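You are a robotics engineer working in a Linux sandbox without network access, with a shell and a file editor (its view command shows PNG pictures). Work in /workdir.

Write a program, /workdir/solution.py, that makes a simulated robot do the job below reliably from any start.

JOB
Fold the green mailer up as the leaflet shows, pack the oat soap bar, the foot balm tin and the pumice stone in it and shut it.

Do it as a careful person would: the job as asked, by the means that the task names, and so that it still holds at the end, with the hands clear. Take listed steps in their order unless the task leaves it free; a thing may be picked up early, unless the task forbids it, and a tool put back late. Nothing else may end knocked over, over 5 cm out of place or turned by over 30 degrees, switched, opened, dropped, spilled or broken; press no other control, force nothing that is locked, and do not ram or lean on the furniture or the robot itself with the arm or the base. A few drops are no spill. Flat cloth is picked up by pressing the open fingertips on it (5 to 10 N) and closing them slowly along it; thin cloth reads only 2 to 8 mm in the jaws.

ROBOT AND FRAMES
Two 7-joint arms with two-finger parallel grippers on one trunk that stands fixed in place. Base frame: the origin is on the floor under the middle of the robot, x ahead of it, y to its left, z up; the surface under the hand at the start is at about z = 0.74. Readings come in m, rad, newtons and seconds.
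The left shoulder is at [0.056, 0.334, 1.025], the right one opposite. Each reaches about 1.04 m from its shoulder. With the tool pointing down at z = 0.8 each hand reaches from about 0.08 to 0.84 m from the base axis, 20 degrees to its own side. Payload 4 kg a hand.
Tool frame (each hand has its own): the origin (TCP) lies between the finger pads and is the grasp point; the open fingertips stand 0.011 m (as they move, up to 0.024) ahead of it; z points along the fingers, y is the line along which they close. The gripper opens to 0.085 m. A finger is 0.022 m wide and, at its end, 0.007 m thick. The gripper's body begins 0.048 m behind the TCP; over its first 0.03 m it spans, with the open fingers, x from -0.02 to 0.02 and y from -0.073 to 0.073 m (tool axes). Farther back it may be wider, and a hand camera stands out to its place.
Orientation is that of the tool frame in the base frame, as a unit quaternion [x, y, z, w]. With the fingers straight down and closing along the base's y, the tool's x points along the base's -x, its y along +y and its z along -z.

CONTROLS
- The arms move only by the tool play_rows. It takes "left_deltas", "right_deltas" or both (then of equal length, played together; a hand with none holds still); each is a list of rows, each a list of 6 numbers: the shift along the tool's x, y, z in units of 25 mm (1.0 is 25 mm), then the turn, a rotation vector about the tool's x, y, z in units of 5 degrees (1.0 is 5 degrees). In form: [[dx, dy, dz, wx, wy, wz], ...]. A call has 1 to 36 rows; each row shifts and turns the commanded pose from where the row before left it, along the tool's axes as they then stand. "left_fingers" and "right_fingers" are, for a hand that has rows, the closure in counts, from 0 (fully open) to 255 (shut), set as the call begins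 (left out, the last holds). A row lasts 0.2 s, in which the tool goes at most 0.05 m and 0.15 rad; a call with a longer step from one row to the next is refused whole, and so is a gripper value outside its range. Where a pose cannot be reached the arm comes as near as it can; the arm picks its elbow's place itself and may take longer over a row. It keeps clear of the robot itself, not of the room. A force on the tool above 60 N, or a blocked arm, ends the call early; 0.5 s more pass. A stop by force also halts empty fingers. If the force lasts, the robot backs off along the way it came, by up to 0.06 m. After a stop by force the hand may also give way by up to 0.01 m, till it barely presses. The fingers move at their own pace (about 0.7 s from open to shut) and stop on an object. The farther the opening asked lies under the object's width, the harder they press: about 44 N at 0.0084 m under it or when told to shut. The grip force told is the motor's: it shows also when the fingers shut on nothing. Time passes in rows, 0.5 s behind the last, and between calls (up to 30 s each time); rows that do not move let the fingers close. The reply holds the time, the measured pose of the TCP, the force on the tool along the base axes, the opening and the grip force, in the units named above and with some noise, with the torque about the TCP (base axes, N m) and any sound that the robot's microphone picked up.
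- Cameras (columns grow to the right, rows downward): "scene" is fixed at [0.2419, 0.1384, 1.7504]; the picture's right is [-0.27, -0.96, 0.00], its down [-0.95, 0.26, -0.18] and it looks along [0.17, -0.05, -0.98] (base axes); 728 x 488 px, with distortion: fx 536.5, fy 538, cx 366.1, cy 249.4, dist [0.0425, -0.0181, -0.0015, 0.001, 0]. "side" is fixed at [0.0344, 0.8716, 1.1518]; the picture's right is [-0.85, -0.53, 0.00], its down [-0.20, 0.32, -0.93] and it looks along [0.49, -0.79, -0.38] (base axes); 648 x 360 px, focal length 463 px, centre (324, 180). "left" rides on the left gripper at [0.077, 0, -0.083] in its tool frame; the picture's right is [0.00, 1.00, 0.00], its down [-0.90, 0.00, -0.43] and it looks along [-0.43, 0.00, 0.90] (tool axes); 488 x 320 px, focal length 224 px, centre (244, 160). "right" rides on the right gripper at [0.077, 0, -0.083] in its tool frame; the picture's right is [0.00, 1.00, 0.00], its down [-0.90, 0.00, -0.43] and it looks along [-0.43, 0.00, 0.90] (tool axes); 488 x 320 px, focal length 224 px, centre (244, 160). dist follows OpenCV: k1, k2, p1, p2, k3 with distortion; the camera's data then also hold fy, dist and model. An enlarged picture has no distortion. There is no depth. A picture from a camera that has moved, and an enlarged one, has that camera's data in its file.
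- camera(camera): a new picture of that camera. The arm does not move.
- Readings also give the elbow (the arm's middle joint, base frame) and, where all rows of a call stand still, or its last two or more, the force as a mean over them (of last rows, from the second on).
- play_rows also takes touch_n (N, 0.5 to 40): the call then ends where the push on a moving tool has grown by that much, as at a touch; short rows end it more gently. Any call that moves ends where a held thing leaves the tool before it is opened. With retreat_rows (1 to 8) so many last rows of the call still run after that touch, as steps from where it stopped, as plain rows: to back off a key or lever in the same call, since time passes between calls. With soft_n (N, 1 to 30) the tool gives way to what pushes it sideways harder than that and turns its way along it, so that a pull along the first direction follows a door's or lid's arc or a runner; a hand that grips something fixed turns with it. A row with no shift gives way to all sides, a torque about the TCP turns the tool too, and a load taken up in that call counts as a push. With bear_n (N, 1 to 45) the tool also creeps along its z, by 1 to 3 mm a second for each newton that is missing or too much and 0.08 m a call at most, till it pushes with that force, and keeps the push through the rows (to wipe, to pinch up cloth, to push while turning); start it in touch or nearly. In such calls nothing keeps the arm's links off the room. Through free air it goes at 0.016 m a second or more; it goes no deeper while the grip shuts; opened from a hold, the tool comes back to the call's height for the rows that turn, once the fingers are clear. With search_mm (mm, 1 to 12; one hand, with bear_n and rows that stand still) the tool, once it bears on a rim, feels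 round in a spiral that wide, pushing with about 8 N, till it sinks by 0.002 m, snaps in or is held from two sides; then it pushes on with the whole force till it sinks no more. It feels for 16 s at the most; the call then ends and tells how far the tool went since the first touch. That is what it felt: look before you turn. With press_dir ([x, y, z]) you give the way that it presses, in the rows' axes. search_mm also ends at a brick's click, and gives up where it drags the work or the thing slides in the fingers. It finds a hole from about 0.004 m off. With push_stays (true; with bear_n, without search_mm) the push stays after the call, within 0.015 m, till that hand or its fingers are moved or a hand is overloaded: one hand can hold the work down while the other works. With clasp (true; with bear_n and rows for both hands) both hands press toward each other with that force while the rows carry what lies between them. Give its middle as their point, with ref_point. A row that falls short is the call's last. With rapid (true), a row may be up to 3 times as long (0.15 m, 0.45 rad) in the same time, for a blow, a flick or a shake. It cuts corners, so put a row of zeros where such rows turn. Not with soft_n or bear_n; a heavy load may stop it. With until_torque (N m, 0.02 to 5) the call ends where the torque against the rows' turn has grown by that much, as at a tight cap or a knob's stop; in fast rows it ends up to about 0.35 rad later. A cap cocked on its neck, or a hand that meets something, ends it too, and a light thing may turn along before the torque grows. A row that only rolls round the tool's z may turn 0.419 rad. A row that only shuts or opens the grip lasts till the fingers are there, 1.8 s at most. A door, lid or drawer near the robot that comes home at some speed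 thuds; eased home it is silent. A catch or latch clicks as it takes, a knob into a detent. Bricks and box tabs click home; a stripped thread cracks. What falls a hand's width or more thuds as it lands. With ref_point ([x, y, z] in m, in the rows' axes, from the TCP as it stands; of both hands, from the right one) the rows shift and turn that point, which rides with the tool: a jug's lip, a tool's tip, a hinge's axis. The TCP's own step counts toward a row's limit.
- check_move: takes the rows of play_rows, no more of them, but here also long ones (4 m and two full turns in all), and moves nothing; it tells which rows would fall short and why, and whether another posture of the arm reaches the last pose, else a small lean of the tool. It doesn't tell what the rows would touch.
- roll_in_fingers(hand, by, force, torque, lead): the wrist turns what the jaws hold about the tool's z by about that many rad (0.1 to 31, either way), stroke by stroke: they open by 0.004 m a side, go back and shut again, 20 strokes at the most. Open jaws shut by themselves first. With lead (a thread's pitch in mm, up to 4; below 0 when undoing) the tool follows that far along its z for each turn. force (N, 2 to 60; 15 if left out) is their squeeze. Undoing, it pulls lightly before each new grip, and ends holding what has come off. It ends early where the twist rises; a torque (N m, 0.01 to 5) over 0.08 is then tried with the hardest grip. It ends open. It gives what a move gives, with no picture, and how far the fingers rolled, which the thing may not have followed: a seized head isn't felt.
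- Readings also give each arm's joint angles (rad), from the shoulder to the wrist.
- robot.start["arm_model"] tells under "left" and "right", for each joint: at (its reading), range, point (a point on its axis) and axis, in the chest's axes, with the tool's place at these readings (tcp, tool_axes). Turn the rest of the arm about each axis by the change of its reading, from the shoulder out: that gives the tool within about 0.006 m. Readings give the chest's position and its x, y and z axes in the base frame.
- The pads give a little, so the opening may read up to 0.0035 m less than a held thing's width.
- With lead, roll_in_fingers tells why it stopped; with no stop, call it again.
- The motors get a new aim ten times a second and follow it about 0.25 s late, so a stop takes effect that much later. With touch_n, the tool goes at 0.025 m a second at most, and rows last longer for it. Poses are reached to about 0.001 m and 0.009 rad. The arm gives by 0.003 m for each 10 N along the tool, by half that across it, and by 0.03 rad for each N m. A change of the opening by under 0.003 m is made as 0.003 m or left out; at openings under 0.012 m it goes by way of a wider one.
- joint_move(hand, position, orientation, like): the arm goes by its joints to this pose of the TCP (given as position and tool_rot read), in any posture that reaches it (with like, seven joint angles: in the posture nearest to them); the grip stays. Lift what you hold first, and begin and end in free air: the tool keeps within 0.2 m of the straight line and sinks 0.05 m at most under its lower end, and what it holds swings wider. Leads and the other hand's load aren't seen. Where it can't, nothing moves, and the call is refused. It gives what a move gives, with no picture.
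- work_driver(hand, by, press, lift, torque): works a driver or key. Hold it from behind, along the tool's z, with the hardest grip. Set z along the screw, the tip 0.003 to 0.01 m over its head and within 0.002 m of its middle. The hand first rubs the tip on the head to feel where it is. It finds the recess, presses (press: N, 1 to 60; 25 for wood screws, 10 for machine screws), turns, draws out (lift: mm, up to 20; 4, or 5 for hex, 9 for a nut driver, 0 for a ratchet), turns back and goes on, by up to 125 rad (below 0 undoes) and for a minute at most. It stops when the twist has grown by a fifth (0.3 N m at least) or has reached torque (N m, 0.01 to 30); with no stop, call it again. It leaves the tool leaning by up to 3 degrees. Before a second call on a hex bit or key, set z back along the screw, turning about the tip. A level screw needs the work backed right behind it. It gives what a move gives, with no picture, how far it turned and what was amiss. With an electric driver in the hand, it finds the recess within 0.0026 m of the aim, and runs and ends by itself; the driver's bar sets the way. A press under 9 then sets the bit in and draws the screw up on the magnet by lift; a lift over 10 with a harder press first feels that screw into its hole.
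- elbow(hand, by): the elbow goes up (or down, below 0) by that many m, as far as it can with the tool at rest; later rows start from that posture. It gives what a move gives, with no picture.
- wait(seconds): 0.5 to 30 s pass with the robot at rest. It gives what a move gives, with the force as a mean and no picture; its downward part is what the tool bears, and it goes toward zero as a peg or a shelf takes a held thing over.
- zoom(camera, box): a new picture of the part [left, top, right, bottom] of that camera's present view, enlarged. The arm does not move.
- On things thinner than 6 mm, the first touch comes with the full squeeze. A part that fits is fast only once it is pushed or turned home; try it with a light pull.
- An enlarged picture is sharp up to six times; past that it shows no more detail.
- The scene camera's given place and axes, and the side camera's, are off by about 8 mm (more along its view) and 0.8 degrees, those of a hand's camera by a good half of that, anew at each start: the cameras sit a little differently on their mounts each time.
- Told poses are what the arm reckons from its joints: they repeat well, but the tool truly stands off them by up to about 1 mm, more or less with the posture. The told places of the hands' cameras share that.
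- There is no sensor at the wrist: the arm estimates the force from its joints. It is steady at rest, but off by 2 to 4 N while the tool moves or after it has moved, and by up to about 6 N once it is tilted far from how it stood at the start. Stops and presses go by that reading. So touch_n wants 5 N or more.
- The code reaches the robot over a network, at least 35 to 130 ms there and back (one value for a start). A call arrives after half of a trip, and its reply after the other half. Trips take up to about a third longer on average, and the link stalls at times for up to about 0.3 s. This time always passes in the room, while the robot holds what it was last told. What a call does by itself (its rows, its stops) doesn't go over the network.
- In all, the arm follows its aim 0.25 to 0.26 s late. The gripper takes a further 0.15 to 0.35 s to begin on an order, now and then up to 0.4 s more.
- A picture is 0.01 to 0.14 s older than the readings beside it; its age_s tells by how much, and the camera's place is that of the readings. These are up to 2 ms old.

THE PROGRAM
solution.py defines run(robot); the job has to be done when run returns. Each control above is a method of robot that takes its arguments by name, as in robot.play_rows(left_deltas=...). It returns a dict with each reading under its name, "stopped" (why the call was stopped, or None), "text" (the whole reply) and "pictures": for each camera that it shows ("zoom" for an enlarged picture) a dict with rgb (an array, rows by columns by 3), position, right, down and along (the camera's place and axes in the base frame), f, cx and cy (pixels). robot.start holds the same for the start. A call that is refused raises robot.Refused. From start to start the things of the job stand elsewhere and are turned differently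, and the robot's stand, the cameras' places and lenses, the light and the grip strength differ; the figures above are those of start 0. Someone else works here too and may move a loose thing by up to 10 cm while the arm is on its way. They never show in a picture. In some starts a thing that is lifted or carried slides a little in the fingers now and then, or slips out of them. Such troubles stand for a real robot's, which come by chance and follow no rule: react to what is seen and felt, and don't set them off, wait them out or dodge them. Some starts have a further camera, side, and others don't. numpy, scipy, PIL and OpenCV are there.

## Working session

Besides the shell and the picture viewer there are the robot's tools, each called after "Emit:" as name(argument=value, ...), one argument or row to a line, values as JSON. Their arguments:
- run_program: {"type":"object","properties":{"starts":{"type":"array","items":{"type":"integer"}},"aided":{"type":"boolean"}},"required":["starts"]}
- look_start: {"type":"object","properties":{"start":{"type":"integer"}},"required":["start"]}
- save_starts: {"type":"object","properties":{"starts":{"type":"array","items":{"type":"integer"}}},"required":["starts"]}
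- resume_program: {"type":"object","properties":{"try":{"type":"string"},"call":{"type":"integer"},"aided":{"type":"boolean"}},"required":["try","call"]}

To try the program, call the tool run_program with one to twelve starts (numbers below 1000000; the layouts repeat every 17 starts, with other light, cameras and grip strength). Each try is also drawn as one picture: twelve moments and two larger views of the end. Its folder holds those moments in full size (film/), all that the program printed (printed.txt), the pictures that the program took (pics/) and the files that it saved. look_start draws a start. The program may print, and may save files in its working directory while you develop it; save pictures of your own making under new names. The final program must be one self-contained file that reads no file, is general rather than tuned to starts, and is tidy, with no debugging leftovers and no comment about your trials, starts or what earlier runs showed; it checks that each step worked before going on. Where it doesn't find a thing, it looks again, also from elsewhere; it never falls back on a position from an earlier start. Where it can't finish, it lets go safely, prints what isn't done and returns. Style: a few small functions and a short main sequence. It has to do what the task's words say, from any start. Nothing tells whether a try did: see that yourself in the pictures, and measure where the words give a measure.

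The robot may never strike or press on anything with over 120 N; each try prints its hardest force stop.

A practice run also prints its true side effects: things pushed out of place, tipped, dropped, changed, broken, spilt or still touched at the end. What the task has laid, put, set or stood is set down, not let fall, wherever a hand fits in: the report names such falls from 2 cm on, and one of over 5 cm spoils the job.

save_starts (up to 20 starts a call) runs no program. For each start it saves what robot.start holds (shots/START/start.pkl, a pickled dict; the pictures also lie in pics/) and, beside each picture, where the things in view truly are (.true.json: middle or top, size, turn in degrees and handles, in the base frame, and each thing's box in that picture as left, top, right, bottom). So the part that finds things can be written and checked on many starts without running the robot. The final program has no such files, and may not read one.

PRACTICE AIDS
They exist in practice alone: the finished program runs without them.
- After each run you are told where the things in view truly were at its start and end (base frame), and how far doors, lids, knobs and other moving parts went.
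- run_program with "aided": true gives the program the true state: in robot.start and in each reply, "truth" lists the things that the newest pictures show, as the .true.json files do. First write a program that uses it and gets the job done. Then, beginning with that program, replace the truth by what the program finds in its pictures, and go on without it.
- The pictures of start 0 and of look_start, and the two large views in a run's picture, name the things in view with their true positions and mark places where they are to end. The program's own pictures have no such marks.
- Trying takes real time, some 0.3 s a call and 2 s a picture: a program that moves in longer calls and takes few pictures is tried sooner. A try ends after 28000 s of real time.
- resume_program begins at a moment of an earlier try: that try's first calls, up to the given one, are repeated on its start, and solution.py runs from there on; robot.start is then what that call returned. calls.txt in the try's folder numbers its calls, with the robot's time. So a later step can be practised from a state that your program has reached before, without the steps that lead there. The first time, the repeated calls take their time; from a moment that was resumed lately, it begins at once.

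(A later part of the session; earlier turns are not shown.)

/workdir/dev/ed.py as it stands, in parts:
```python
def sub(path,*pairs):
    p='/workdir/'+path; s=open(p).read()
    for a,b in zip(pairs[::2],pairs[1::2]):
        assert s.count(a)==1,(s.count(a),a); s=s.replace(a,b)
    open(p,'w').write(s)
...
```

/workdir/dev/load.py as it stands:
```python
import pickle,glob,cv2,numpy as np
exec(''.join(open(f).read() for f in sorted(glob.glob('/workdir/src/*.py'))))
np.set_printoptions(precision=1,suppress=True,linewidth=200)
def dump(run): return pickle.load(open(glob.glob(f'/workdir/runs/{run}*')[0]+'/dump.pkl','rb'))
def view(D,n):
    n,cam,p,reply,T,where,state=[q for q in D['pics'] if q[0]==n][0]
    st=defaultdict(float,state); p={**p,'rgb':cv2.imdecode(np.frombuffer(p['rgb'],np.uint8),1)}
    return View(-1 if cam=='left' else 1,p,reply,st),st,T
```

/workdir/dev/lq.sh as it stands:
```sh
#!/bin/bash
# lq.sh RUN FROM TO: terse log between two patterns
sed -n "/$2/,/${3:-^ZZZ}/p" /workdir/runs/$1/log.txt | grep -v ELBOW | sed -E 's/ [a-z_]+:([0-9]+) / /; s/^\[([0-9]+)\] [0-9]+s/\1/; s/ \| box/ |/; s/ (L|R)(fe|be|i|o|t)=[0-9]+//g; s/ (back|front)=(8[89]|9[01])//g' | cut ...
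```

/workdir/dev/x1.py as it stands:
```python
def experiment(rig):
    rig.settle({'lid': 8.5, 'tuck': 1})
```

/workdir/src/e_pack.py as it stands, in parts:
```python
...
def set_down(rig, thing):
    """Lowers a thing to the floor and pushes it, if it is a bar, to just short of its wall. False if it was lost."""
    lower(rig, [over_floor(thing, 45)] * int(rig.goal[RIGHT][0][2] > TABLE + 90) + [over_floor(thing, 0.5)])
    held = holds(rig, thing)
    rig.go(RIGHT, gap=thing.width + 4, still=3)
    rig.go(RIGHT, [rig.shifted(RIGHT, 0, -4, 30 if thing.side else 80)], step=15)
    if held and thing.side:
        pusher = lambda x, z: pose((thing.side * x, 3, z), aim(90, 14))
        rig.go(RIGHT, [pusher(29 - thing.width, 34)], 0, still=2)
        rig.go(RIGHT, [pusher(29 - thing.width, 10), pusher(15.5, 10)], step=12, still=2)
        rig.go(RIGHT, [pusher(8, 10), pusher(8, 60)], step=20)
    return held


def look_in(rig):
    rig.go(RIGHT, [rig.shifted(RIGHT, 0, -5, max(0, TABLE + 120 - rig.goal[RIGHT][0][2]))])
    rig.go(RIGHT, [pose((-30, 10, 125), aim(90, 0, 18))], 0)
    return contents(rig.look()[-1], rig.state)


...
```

```bash
cd /workdir && grep -E 'LOOK|NEW|==|DONE|FAILED|>' runs/047_start105/log.txt | cut -c1-170; W=170 dev/lq.sh 047_start105 '== bend_tuck' | head -80
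```

```text
== experiment
== hold_lid
   LOOK[204] err 0.7,0.3,-0.1 q0.98 0.2s 
== pack
   LOOK[211] err 3.8,2.5,0.1 q0.62 0.1s 
   LOOK[232] err 2.8,1.9,0.2 q0.73 0.1s 
   NEW[232] [53.7  7.8] oat [52, 6, 15]y90t0
   LOOK[252] err 2.8,2.1,0.2 q0.75 0.2s 
   NEW[252] [-44.2   3.1] oat [54, 8, 15]y91t0 pumi[-46, 3, 14]y91t0
   LOOK[269] err 3.4,2.3,0.5 q0.66 0.1s 
   NEW[269] [ -1.1 -16.9] oat [55, 6, 15]y92t0 pumi[-45, 0, 14]y92t0 foot[0, -17, 14]y148t0
== bend_tuck
   LOOK[276] err 1.8,1.1,0.2 q1.00 0.2s lid=1/0 tuck=54/56
== fold_wings
   LOOK[280] err 1.4,2.1,-0.1 q0.96 0.2s lid=1/0 tuck=55/56
   LOOK[292] err 5.3,2.3,-1.1 q0.82 0.2s Rw=49/60 lid=5/-0 tuck=55/51
   LOOK[305] err 0.4,4.2,0.4 q0.77 0.2s Lw=89/80 lid=5/2 tuck=55/53
   LOOK[310] err 2.9,0.7,0.3 q0.87 0.1s lid=2/1 tuck=56/53
== tuck_in
   LOOK[320] err 2.7,0.9,0.1 q0.94 0.2s lid=50/47 tuck=49/53
   LOOK[326] err 3.9,0.1,0.4 q0.93 0.3s lid=66/65 tuck=103/104
== shut_lid
   LOOK[334] err 1.4,0.6,0.2 q0.98 0.3s lid=90/89 tuck=90/90
DONE
== bend_tuck
270 |r [2,82,204] F[0,0,0] g0/17 | 521,209,-89 tuck=-1
271 |r [-11,13,152] F[0,-1,4] g0/17 | 518,211,-91 Lw=2 tuck=113
272 |r [60,-1,241] F[1,-1,-1] g0/17 | 520,209,-89 tuck=56
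273 |r [169,29,200] F[1,0,-1] g0/17 | 520,209,-89 tuck=56
   LOOK[276] err 1.8,1.1,0.2 q1.00 0.2s lid=1/0 tuck=54/56
== fold_wings
277 |l [-63,54,127] F[-1,2,1] g32/0 | 520,209,-89 tuck=56
278 |l [-121,20,192] F[-1,1,2] g32/0 | 520,209,-89 tuck=56
   LOOK[280] err 1.4,2.1,-0.1 q0.96 0.2s lid=1/0 tuck=55/56
281 |l [-15,35,178] F[-1,1,1] g32/0 | 520,209,-89 tuck=56
282 |l [-15,35,178] F[1,2,2] g3/17 | 520,209,-89 tuck=51
283 |r [152,97,133] F[2,1,-2] g36/0 | 520,210,-89 tuck=51
285 |r [113,90,127] F[2,-1,-2] g36/0 | 520,210,-89 tuck=51
286 |r [67,50,133] F[5,-1,-5] g36/1 | 521,211,-88 lid=-1 Rw=106 tuck=52
287 |r [68,48,133] F[6,0,-2] g17/3 | 522,211,-88 Rw=114 tuck=51
288 |r [74,47,134] F[5,1,0] g26/0 | 521,211,-89 Rw=93 tuck=51
289 |r [121,46,133] F[3,3,-3] g26/0 | 521,211,-89 Rw=60 tuck=51
290 |r [122,19,192] F[3,0,-2] g32/0 | 521,211,-89 Rw=60 tuck=51
   LOOK[292] err 5.3,2.3,-1.1 q0.82 0.2s Rw=49/60 lid=5/-0 tuck=55/51
293 |l [-18,34,177] F[0,2,1] g26/0 | 521,210,-89 Rw=60 tuck=51
294 |l [-130,10,190] F[2,2,1] g26/0 | 521,210,-89 Rw=60 tuck=51
295 |r [16,28,177] F[4,2,-2] g32/0 | 521,210,-89 Rw=60 tuck=51
296 |r [15,27,178] F[4,0,1] g3/18 | 522,211,-89 lid=2 Rw=60 tuck=53
297 |l [-151,96,133] F[-1,3,1] g36/0 | 522,211,-89 lid=2 Rw=60 tuck=53
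298 |l [-113,90,126] F[-1,0,-1] g36/0 | 522,211,-89 lid=2 Rw=60 tuck=53
299 |l [-59,51,132] F[-3,0,0] g36/0 | 522,209,-90 Lw=141 Rw=60 tuck=54
300 |l [-58,48,133] F[1,0,1] g13/2 | 523,210,-90 Lw=157 Rw=60 tuck=54
301 |l [-74,47,133] F[-1,3,1] g26/0 | 523,210,-90 Lw=115 lid=1 Rw=60 tuck=54
302 |l [-122,47,133] F[0,2,0] g26/0 | 522,210,-90 Lw=80 lid=1 Rw=60 tuck=53
303 |l [-121,11,189] F[1,2,0] g32/0 | 522,210,-90 Lw=80 lid=2 Rw=60 tuck=53
   LOOK[305] err 0.4,4.2,0.4 q0.77 0.2s Lw=89/80 lid=5/2 tuck=55/53
306 |r [20,24,177] F[3,1,-3] g26/0 | 522,210,-90 Lw=80 lid=1 Rw=60 tuck=53
307 |r [131,8,190] F[5,2,-3] g26/0 | 522,210,-90 Lw=80 lid=1 Rw=60 tuck=53
308 |l [-122,48,132] F[-1,2,-1] g26/0 |r [121,48,133] F[2,1,-3] g26/0 | 522,210,-90 Lw=80 lid=1 Rw=60 tuck=53
   LOOK[310] err 2.9,0.7,0.3 q0.87 0.1s lid=2/1 tuck=56/53
311 |l [-97,47,132] F[-1,1,1] g26/0 |r [97,48,133] F[5,2,-3] g26/0 | 522,210,-90 Lw=80 lid=1 Rw=60 tuck=53
312 |l [-62,47,132] F[-2,0,1] g26/1 |r [70,48,133] F[5,1,-5] g26/0 | 522,213,-90 Lw=139 Rw=102 tuck=53
313 |l [-60,49,133] F[-3,3,2] g15/2 |r [67,47,133] F[5,1,-2] g17/2 | 523,214,-90 Lw=154 Rw=107 tuck=53
== tuck_in
314 |l [-59,-6,102] F[1,3,2] g15/2 |r [67,-7,102] F[4,3,-2] g16/1 | 522,215,-89 Lw=155 lid=47 Rw=103 tuck=53
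315 |r [70,-6,104] F[4,1,-2] g23/0 | 521,216,-89 Lw=155 lid=47 Rw=91 tuck=53
316 |r [142,-6,103] F[4,0,-3] g24/0 | 521,216,-89 Lw=155 lid=47 Rw=88 tuck=53
317 |r [136,-55,171] F[2,-1,-1] g0/18 | 521,216,-89 Lw=155 lid=47 Rw=88 tuck=53
318 |r [41,-50,195] F[4,1,-1] g0/18 | 521,215,-89 Lw=155 lid=47 Rw=88 tuck=53
   LOOK[320] err 2.7,0.9,0.1 q0.94 0.2s lid=50/47 tuck=49/53
321 |r [-60,-59,156] F[1,-2,-1] g0/18 | 521,215,-89 Lw=155 lid=47 Rw=88 tuck=53
322 |r [-60,-47,97] F[1,-3,-1] g0/18 | 522,216,-90 Lw=154 lid=46 Rw=88 tuck=110
323 |l [-59,-15,82] F[3,6,3] g16/3 |r [-58,-54,70] F[0,-4,0] g0/13 | 526,221,-84 Lw=153 lid=65 Rw=88 tuck=113
324 |r [30,-40,151] F[-2,2,-4] g0/18 | 525,222,-84 Lw=153 lid=65 Rw=88 tuck=104
   LOOK[326] err 3.9,0.1,0.4 q0.93 0.3s lid=66/65 tuck=103/104
== shut_lid
327 |r [-17,-22,102] F[2,-1,0] g0/18 | 525,222,-84 Lw=153 lid=65 Rw=88 tuck=104
328 |l [-62,-15,85] F[0,3,-1] g24/1 | 525,223,-84 Lw=141 lid=64 Rw=88 tuck=104
329 |l [-142,-15,85] F[0,3,1] g24/0 | 524,223,-84 Lw=92 lid=64 Rw=88 tuck=104
330 |r [-17,-29,64] F[0,0,1] g0/18 | 524,223,-84 Lw=92 lid=89 Rw=89 tuck=90
331 |r [-16,-29,88] F[1,1,0] g0/18 | 524,223,-84 Lw=92 lid=89 Rw=89 tuck=90
332 |l [-202,-14,85] F[-1,1,2] g24/0 |r [30,-59,150] F[1,-1,0] g0/18 | 524,223,-84 Lw=92 lid=89 Rw=89 tuck=90
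   LOOK[334] err 1.4,0.6,0.2 q0.98 0.3s lid=90/89 tuck=90/90
335 |l [-200,-15,85] F[-1,1,2] g38/0 |r [34,-59,150] F[1,-1,0] g14/0 | 524,223,-84 Lw=92 lid=89 Rw=89 tuck=90
336 |l [-258,-25,165] F[1,2,1] g38/0 |r [45,-70,208] F[0,-1,0] g14/0 | 524,223,-84 Lw=92 lid=89 Rw=89 tuck=90
DONE
```

```bash
cd /workdir && cat dev/ed.py && sed -i 's/    return contents(rig.look()\[-1\], rig.state)/    return contents(rig.views([RIGHT])[0], rig.state)/' src/e_pack.py && grep -n "contents(rig" src/e_pack.py; python3 dev/mk.py exp 042_start105 200 dev/x1.py hold_lid shut_lid; grep -n "contents(rig" solution.py
```

```text
def sub(path,*pairs):
    p='/workdir/'+path; s=open(p).read()
    for a,b in zip(pairs[::2],pairs[1::2]):
        assert s.count(a)==1,(s.count(a),a); s=s.replace(a,b)
    open(p,'w').write(s)
def between(path,start,end,new):
    p='/workdir/'+path; s=open(p).read(); assert s.count(start)==1,(s.count(start),start); i=s.index(start); j=s.index(end,i+1) if end else len(s)
    open(p,'w').write(s[:i]+new+s[j:])
154:    return contents(rig.views([RIGHT])[0], rig.state)
042_start105 call 200
1064:    return contents(rig.views([RIGHT])[0], rig.state)
```

Emit:
resume_program(
  try="042_start105",
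  call=200,
  aided=true,
)

```text
start 105: the program ran to its end; ended at 478 s after 132 calls; force stops 0; side effects: none; picture: runs/048_start105/film.png
truly, at the start (base frame, m): green mailer middle [0.559, 0.158, 0.741], turned -29.0 degrees; oat soap bar middle [0.543, -0.148, 0.755], turned -120.0 degrees; green mailer inside top [0.561, 0.161, 0.743], turned -29.0 degrees; foot balm tin middle [0.61, -0.187, 0.754], turned -120.0 degrees; pumice stone middle [0.678, -0.226, 0.755], turned -120.0 degrees; green mailer left outer wall middle [0.456, 0.215, 0.741], turned to -0.0 degrees (shut 90.0, open 0.0); green mailer front wall middle [0.519, 0.085, 0.741], turned to 0.0 degrees (shut 90.0, open 0.0); green mailer left front ear middle [0.425, 0.139, 0.741], turned to -0.0 degrees (shut 90.0, open 0.0); green mailer left wall top middle [0.428, 0.23, 0.741], turned to -0.0 degrees (shut 90.0, open 0.0); green mailer back wall middle [0.6, 0.231, 0.741], turned to -0.0 degrees (shut 90.0, open 0.0); green mailer left back ear middle [0.504, 0.282, 0.741], turned to 0.0 degrees (shut 90.0, open 0.0); green mailer left inner wall middle [0.4, 0.246, 0.741], turned to 0.0 degrees (shut 90.0, open 0.0); green mailer right outer wall middle [0.662, 0.101, 0.741], turned to -0.0 degrees (shut 90.0, open 0.0); green mailer left lid wing middle [0.553, 0.35, 0.741], turned to 0.0 degrees (shut 90.0, open 0.0); gift tray middle [0.61, -0.187, 0.746], turned -120.0 degrees; green mailer lid middle [0.639, 0.302, 0.741], turned to -0.0 degrees (shut 90.0, open 0.0)
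truly, at the end (base frame, m): green mailer middle [0.519, 0.222, 0.741], turned -86.0 degrees; oat soap bar middle [0.526, 0.169, 0.754], turned 4.0 degrees; foot balm tin middle [0.501, 0.222, 0.754], turned -117.0 degrees; pumice stone middle [0.515, 0.269, 0.754], turned 6.0 degrees; green mailer right wall top middle [0.525, 0.137, 0.8], turned to 80.7 degrees (shut 90.0, open 0.0); green mailer lid middle [0.519, 0.222, 0.799], turned to 88.9 degrees (shut 90.0, open 0.0); green mailer tuck flap middle [0.468, 0.218, 0.774], turned to 90.7 degrees (shut 90.0, open 0.0); green mailer right lid wing middle [0.525, 0.144, 0.778], turned to 88.9 degrees (shut 90.0, open 0.0); green mailer front wall middle [0.465, 0.218, 0.77], turned to 89.2 degrees (shut 90.0, open 0.0); green mailer right inner wall middle [0.525, 0.14, 0.772], turned to 98.5 degrees (shut 90.0, open 0.0); green mailer right outer wall middle [0.526, 0.133, 0.771], turned to 89.6 degrees (shut 90.0, open 0.0); green mailer left wall top middle [0.513, 0.307, 0.8], turned to 86.8 degrees (shut 90.0, open 0.0); green mailer left outer wall middle [0.512, 0.31, 0.771], turned to 89.5 degrees (shut 90.0, open 0.0); green mailer left inner wall middle [0.513, 0.303, 0.771], turned to 92.4 degrees (shut 90.0, open 0.0); green mailer left lid wing middle [0.513, 0.298, 0.778], turned to 91.6 degrees (shut 90.0, open 0.0); green mailer back wall middle [0.572, 0.226, 0.771], turned to 91.2 degrees (shut 90.0, open 0.0)
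truly, parts that move: green mailer left outer wall turns from 90 (shut) to 0 (open) degrees: -0 at the start, -0 to 89.5 on the way, 89.5 at the end; green mailer front wall turns from 90 (shut) to 0 (open) degrees: 0 at the start, 0 to 89.5 on the way, 89.2 at the end; green mailer left front ear turns from 90 (shut) to 0 (open) degrees: -0 at the start, -0 to 89.5 on the way, 89.5 at the end; green mailer left wall top turns from 90 (shut) to 0 (open) degrees: -0 at the start, -0 to 86.9 on the way, 86.8 at the end; green mailer back wall turns from 90 (shut) to 0 (open) degrees: -0 at the start, -0 to 91.3 on the way, 91.2 at the end; green mailer left back ear turns from 90 (shut) to 0 (open) degrees: 0 at the start, 0 to 0 on the way, 0 at the end; green mailer left inner wall turns from 90 (shut) to 0 (open) degrees: 0 at the start, 0 to 92.4 on the way, 92.4 at the end; green mailer right outer wall turns from 90 (shut) to 0 (open) degrees: -0 at the start, -0 to 89.6 on the way, 89.6 at the end
DONE
```

```bash
cd /workdir && grep -E 'LOOK|NEW|==|DONE|FAILED|>' runs/048_start105/log.txt | cut -c1-170;  W=130 dev/lq.sh 048_start105 '== pack' 'NEW' | tail -14; for r in 041 042; do grep -h "NEW" runs/${r}_*/log.txt 2>/dev/null | tail -3; done; for d in runs/03[6-9]_* runs/040_*; do echo $d $(grep NEW $d/log.txt 2>/dev/null | tail -1 | cut -c1-150); done
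```

```text
== experiment
== hold_lid
   LOOK[204] err 0.7,0.4,-0.1 q0.98 0.2s 
== pack
   NEW[230] [53.7  8.3] oat [50, 4, 15]y89t0
   NEW[249] [-43.1   5.3] oat [52, 5, 15]y90t0 pumi[-48, 2, 14]y90t0
   NEW[265] [  2.1 -14. ] oat [52, 5, 15]y90t0 pumi[-47, 1, 14]y91t0 foot[-1, -15, 14]y148t0
== bend_tuck
   LOOK[272] err 1.7,0.7,0.3 q0.99 0.2s lid=1/0 tuck=53/55
== fold_wings
   LOOK[276] err 2.1,1.6,0.0 q0.94 0.1s lid=1/0 tuck=54/55
   LOOK[288] err 4.7,2.1,-1.1 q0.83 0.3s Rw=52/59 lid=4/0 tuck=51/49
   LOOK[301] err 5.5,3.6,0.7 q0.72 0.3s Lw=82/79 lid=2/1 tuck=51/49
   LOOK[306] err 2.6,1.0,0.3 q0.83 0.2s lid=0/1 tuck=54/49
== tuck_in
   LOOK[316] err 4.1,1.2,0.6 q0.93 0.2s lid=50/46 tuck=44/49
   LOOK[322] err 4.2,0.7,0.9 q0.92 0.4s lid=67/65 tuck=103/104
== shut_lid
   LOOK[330] err 1.4,0.5,0.7 q0.99 0.2s lid=90/89 tuck=90/91
DONE
217 |r [357,16,14] F[-2,0,0] g62/0 | 520,209,-89 tuck=-1
218 |r [358,16,10] F[-2,0,0] g44/10 | 520,209,-89 tuck=-1
219 |r [358,16,45] F[-1,-1,-1] g44/11 | 520,209,-89 tuck=-1
220 |r [156,-7,90] F[1,0,-2] g44/10 | 520,209,-89 tuck=-1
221 |r [22,-2,89] F[0,-1,-1] g44/11 | 520,209,-89 tuck=-1
222 |r [22,3,10] F[0,2,2] g44/11 | 520,209,-89 tuck=-1
223 |r [22,3,10] F[0,2,2] g48/0 | 520,209,-89 tuck=-1
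224 |r [22,-1,40] F[0,-1,-2] g48/0 | 520,209,-89 tuck=-1
225 |r [-15,3,34] F[0,-2,1] g0/18 | 520,209,-89 tuck=-1
226 |r [16,3,10] F[-2,-1,-1] g0/18 | 520,209,-89
227 |r [8,3,60] F[0,-1,0] g0/17 | 520,209,-89 tuck=-1
228 |r [9,-2,97] F[-1,-1,-2] g0/17 | 520,209,-89 tuck=-1
229 |r [-30,10,125] F[2,-2,-2] g0/18 | 520,209,-89 tuck=-1
   NEW[230] [53.7  8.3] oat [50, 4, 15]y89t0
   NEW[208] [43.4 -1.1] oat [52, 7, 17]y95t2
   NEW[228] [-41.8   5. ] oat [54, 7, 15]y94t1 pumi[-45, 5, 15]y91t1
   NEW[245] [  4.6 -13.7] oat [53, 6, 15]y95t0 pumi[-46, 5, 14]y91t0 foot[0, -13, 14]y159t0
runs/036_start12
runs/037_start1
runs/037_start13
runs/037_start3
runs/037_start4
runs/037_start9
runs/038_start19
runs/038_start22
runs/038_start23
runs/038_start24
runs/038_start25
runs/038_start27
runs/039_start11
runs/039_start14
runs/039_start15
runs/039_start16
runs/039_start19
runs/039_start23
runs/039_start25
runs/039_start27
runs/040_start0 NEW[294] [ 2.1 -18.2] oat [51, 2, 15]y89t180 pumi[-46, 4, 14]y90t0 foot[1, -16, 14]y177t0
runs/040_start14
runs/040_start2 NEW[299] [ 5.3 -18.7] oat [51, 3, 15]y90t0 pumi[-47, 5, 14]y90t0 foot[5, -17, 14]y29t0
runs/040_start3 NEW[331] [ 1.1 -9.3] oat [53, 14, 15]y97t180 pumi[-45, 2, 14]y92t0 foot[-1, -14, 23]y74t31
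runs/040_start7 NEW[250] [54.7 3.4] oat [52, 4, 15]y89t0
runs/040_start8 NEW[208] None oat [118, -3, 22]y99t90
```

```bash
cd /workdir && cat dev/ov.py | head -40; python3 dev/ov.py 048_start105:287,288,300,301,315,316
```

```text
import sys
exec(open('/workdir/dev/load.py').read())
ims=[]
for a in sys.argv[1:]:
    run,ns=a.split(':'); D=pickle.load(open(f'/workdir/runs/{run}/dump.pkl','rb'))
    for n in map(int,ns.split(',')):
        v,st,T=view(D,n); L=[l for l in D['looks'] if l[0] in(n,n+1)]
        im=np.uint8(255*(v.rgb[...,::-1].clip(0,255)/255)**.7).copy()
        if L:
            st=defaultdict(float,L[0][4]); parts=slabs(st); used,normal,off,doubt=v.edges(st,parts,3); P=v.pixels(v.rim(st,parts)[0][used])
            for p,o in zip(P,off): cv2.circle(im,tuple(np.int32(p)),2,(0,255,255) if abs(o)<2.4 else (0,0,255) if o>0 else (255,0,0),-1)
        cv2.putText(im,f'{run}:{n}',(4,14),0,.5,(0,0,255),1); ims.append(im)
while len(ims)%3: ims.append(ims[0]*0)
cv2.imwrite('/tmp/m.png',np.vstack([np.hstack(ims[i:i+3]) for i in range(0,len(ims),3)]))
```

View /tmp/m.png

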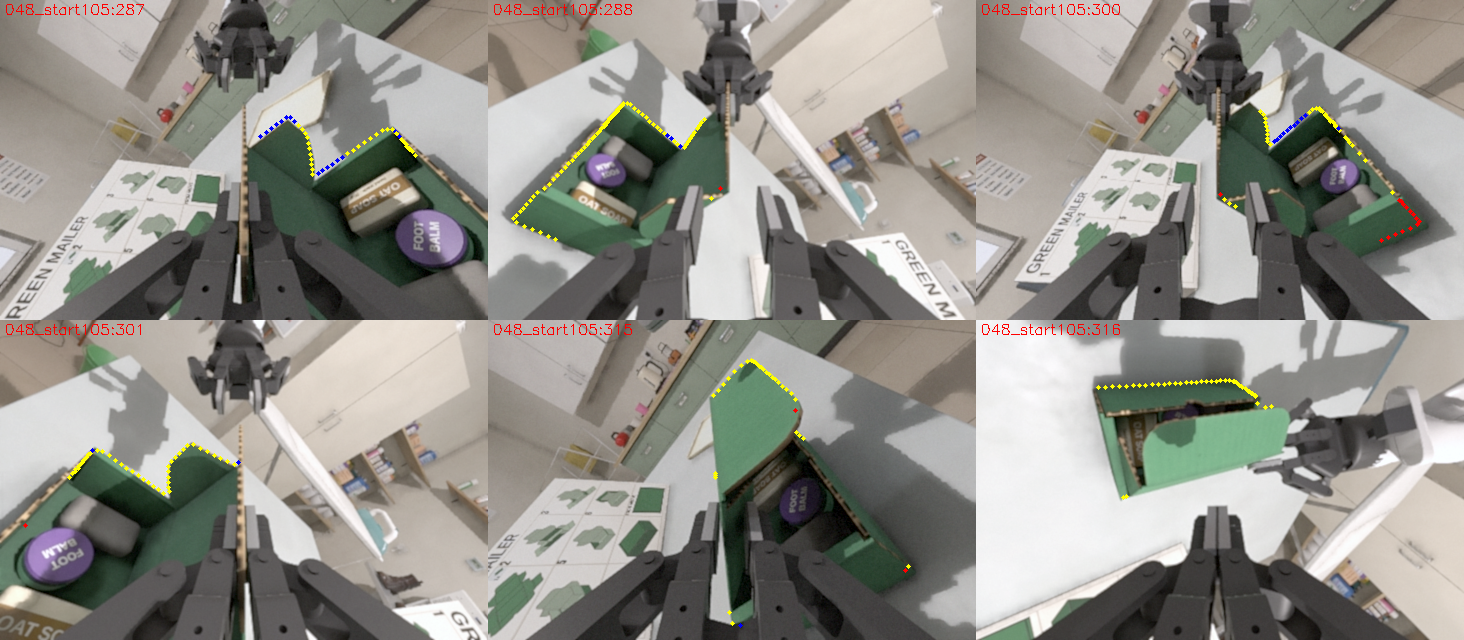

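```bash
cd /workdir && for d in runs/03[0-9]_* runs/04[0-2]_*; do [ -f $d/log.txt ] && grep -q '== fold_wings' $d/log.txt && echo $d $(sed -n '/== fold_wings/,$p' $d/log.txt | grep LOOK | sed -E 's/.*err (\S+) q(\S+).*/\1/' | tr '\n' ' '); done
```

```text
runs/036_start12 0.9,2.4,-1.4 1.7,0.7,0.1 1.5,0.3,-0.5 0.6,0.4,0.0 2.0,0.9,-0.1
runs/037_start1 1.7,1.2,-1.2 0.4,-0.4,-0.6 2.0,0.8,0.1 1.4,-0.1,-0.4 1.6,0.3,0.5 0.9,-0.7,0.0
runs/037_start13 1.9,1.2,-0.8
runs/037_start3 0.5,0.7,-1.0 1.1,-0.5,-0.7 -0.5,1.3,-0.6 -0.3,0.6,0.1 0.7,0.5,0.3 0.9,1.1,-0.3
runs/037_start4 1.4,1.0,-1.5
runs/037_start9 0.8,0.8,-0.2 -0.5,-1.2,-0.9 0.2,0.9,0.0 2.1,-0.0,0.1 0.2,-0.0,0.2 -0.3,0.1,-0.3
runs/038_start19 0.5,1.8,-0.2 0.2,1.2,0.1 0.8,1.4,0.3 0.5,0.9,0.2 1.9,0.5,0.3
runs/038_start22 1.3,2.1,-0.9 0.4,-0.6,-1.3 0.0,2.4,-1.4 1.9,1.2,0.5 2.0,-0.1,0.3 -0.1,1.2,0.1 1.2,0.3,-0.2 0.4,1.2,0.4
runs/038_start23 0.2,1.4,-0.9
runs/038_start24 1.2,2.4,-1.2 -0.5,1.4,-0.1 1.1,1.8,-0.6 -0.7,1.7,-0.2 0.2,1.6,-0.1 0.3,1.9,0.5 -0.7,1.2,0.8 -0.5,1.7,-0.1
runs/038_start25 1.6,0.9,-0.6 2.7,-1.4,-0.9 0.1,0.9,-1.1 1.8,0.3,-0.5 2.7,-0.3,0.4 1.2,0.3,0.1 1.3,-0.3,0.7 1.9,-0.3,0.5
runs/038_start27 0.3,1.7,-0.5 -0.7,1.0,-0.2 -0.2,1.4,-0.5 1.3,0.8,0.2 0.1,1.3,-0.5 -0.4,0.9,-0.0 0.5,1.2,-0.3 -0.2,0.6,0.2
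runs/039_start11 -0.5,1.5,0.6 2.3,0.9,-0.5 -1.0,2.3,1.0 1.1,1.1,-0.5 1.7,0.8,-0.2 2.3,0.7,-0.2 0.5,0.7,-0.3
runs/039_start15 -0.3,0.6,0.6 1.5,1.0,-0.3 0.3,0.8,1.4 0.9,1.4,0.3 -0.1,0.1,-0.3 1.1,0.6,0.8 -0.2,0.2,0.3
runs/039_start16 -0.8,2.6,0.9 0.1,0.5,0.3 -0.4,3.5,1.9 1.1,1.3,0.5 0.2,0.4,-0.4 1.9,0.9,1.4 0.8,0.7,-0.0
runs/039_start19 -0.1,1.8,0.6 0.3,1.5,0.1 0.1,2.4,2.2 0.1,1.6,0.4 2.0,0.8,0.6 1.8,0.5,0.6 -0.0,1.3,0.8
runs/039_start23 -1.0,0.6,0.6 0.6,-0.4,-0.8 -0.9,0.9,1.2 -0.8,0.7,-0.1 0.9,-0.1,0.4 2.0,-1.2,-0.4 0.5,-0.0,0.3
runs/039_start25 0.5,0.1,0.5 2.2,1.1,-0.9 1.1,-0.9,0.5 0.9,-0.1,-0.4 2.7,-0.2,-0.4 3.3,-0.3,-0.3 1.3,-0.4,-0.7
runs/039_start27 -0.5,1.1,0.5 0.4,3.8,-2.1 -1.0,1.5,0.6 0.5,1.7,-0.4 -0.5,1.8,-0.3 0.7,1.2,0.3 -0.5,1.6,0.1 -1.3,1.2,-0.5
runs/040_start0 -0.8,0.5,0.1 0.4,1.9,-0.5 0.5,1.5,1.6 0.6,1.3,0.2 1.6,0.9,0.4 1.8,0.5,0.6 -0.0,0.9,0.1
runs/040_start2 -1.9,1.5,0.7 -0.1,1.0,0.1 -2.2,2.2,1.8 -0.9,1.4,0.5 -1.0,-0.5,-0.3 0.7,0.2,0.6 -0.4,-0.8,-0.4
runs/040_start3 -0.7,1.8,0.7 1.0,0.8,-0.8 0.5,1.2,1.2 0.6,1.9,0.0 1.1,0.1,-0.2 1.8,0.6,0.5 1.0,0.4,0.6 1.0,0.8,-0.3 0.4,0.5,0.2
runs/042_start103 -1.6,1.6,0.3 -0.6,-1.0,-1.2 -2.1,0.2,1.0 -1.1,0.6,0.2 -1.2,-1.0,-0.8 -0.8,0.3,0.8 -1.4,-0.1,0.1
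```

```bash
cd /workdir && python3 - <<'E'
import sys; sys.path.insert(0,'dev')
from ed import *
sub('src/e_pack.py', "pusher(15.5, 10)", "pusher(15, 10)")
E
grep -n "pusher(15" src/e_pack.py; python3 dev/mk.py dev
```

```text
146:        rig.go(RIGHT, [pusher(29 - thing.width, 10), pusher(15, 10)], step=12, still=2)
```

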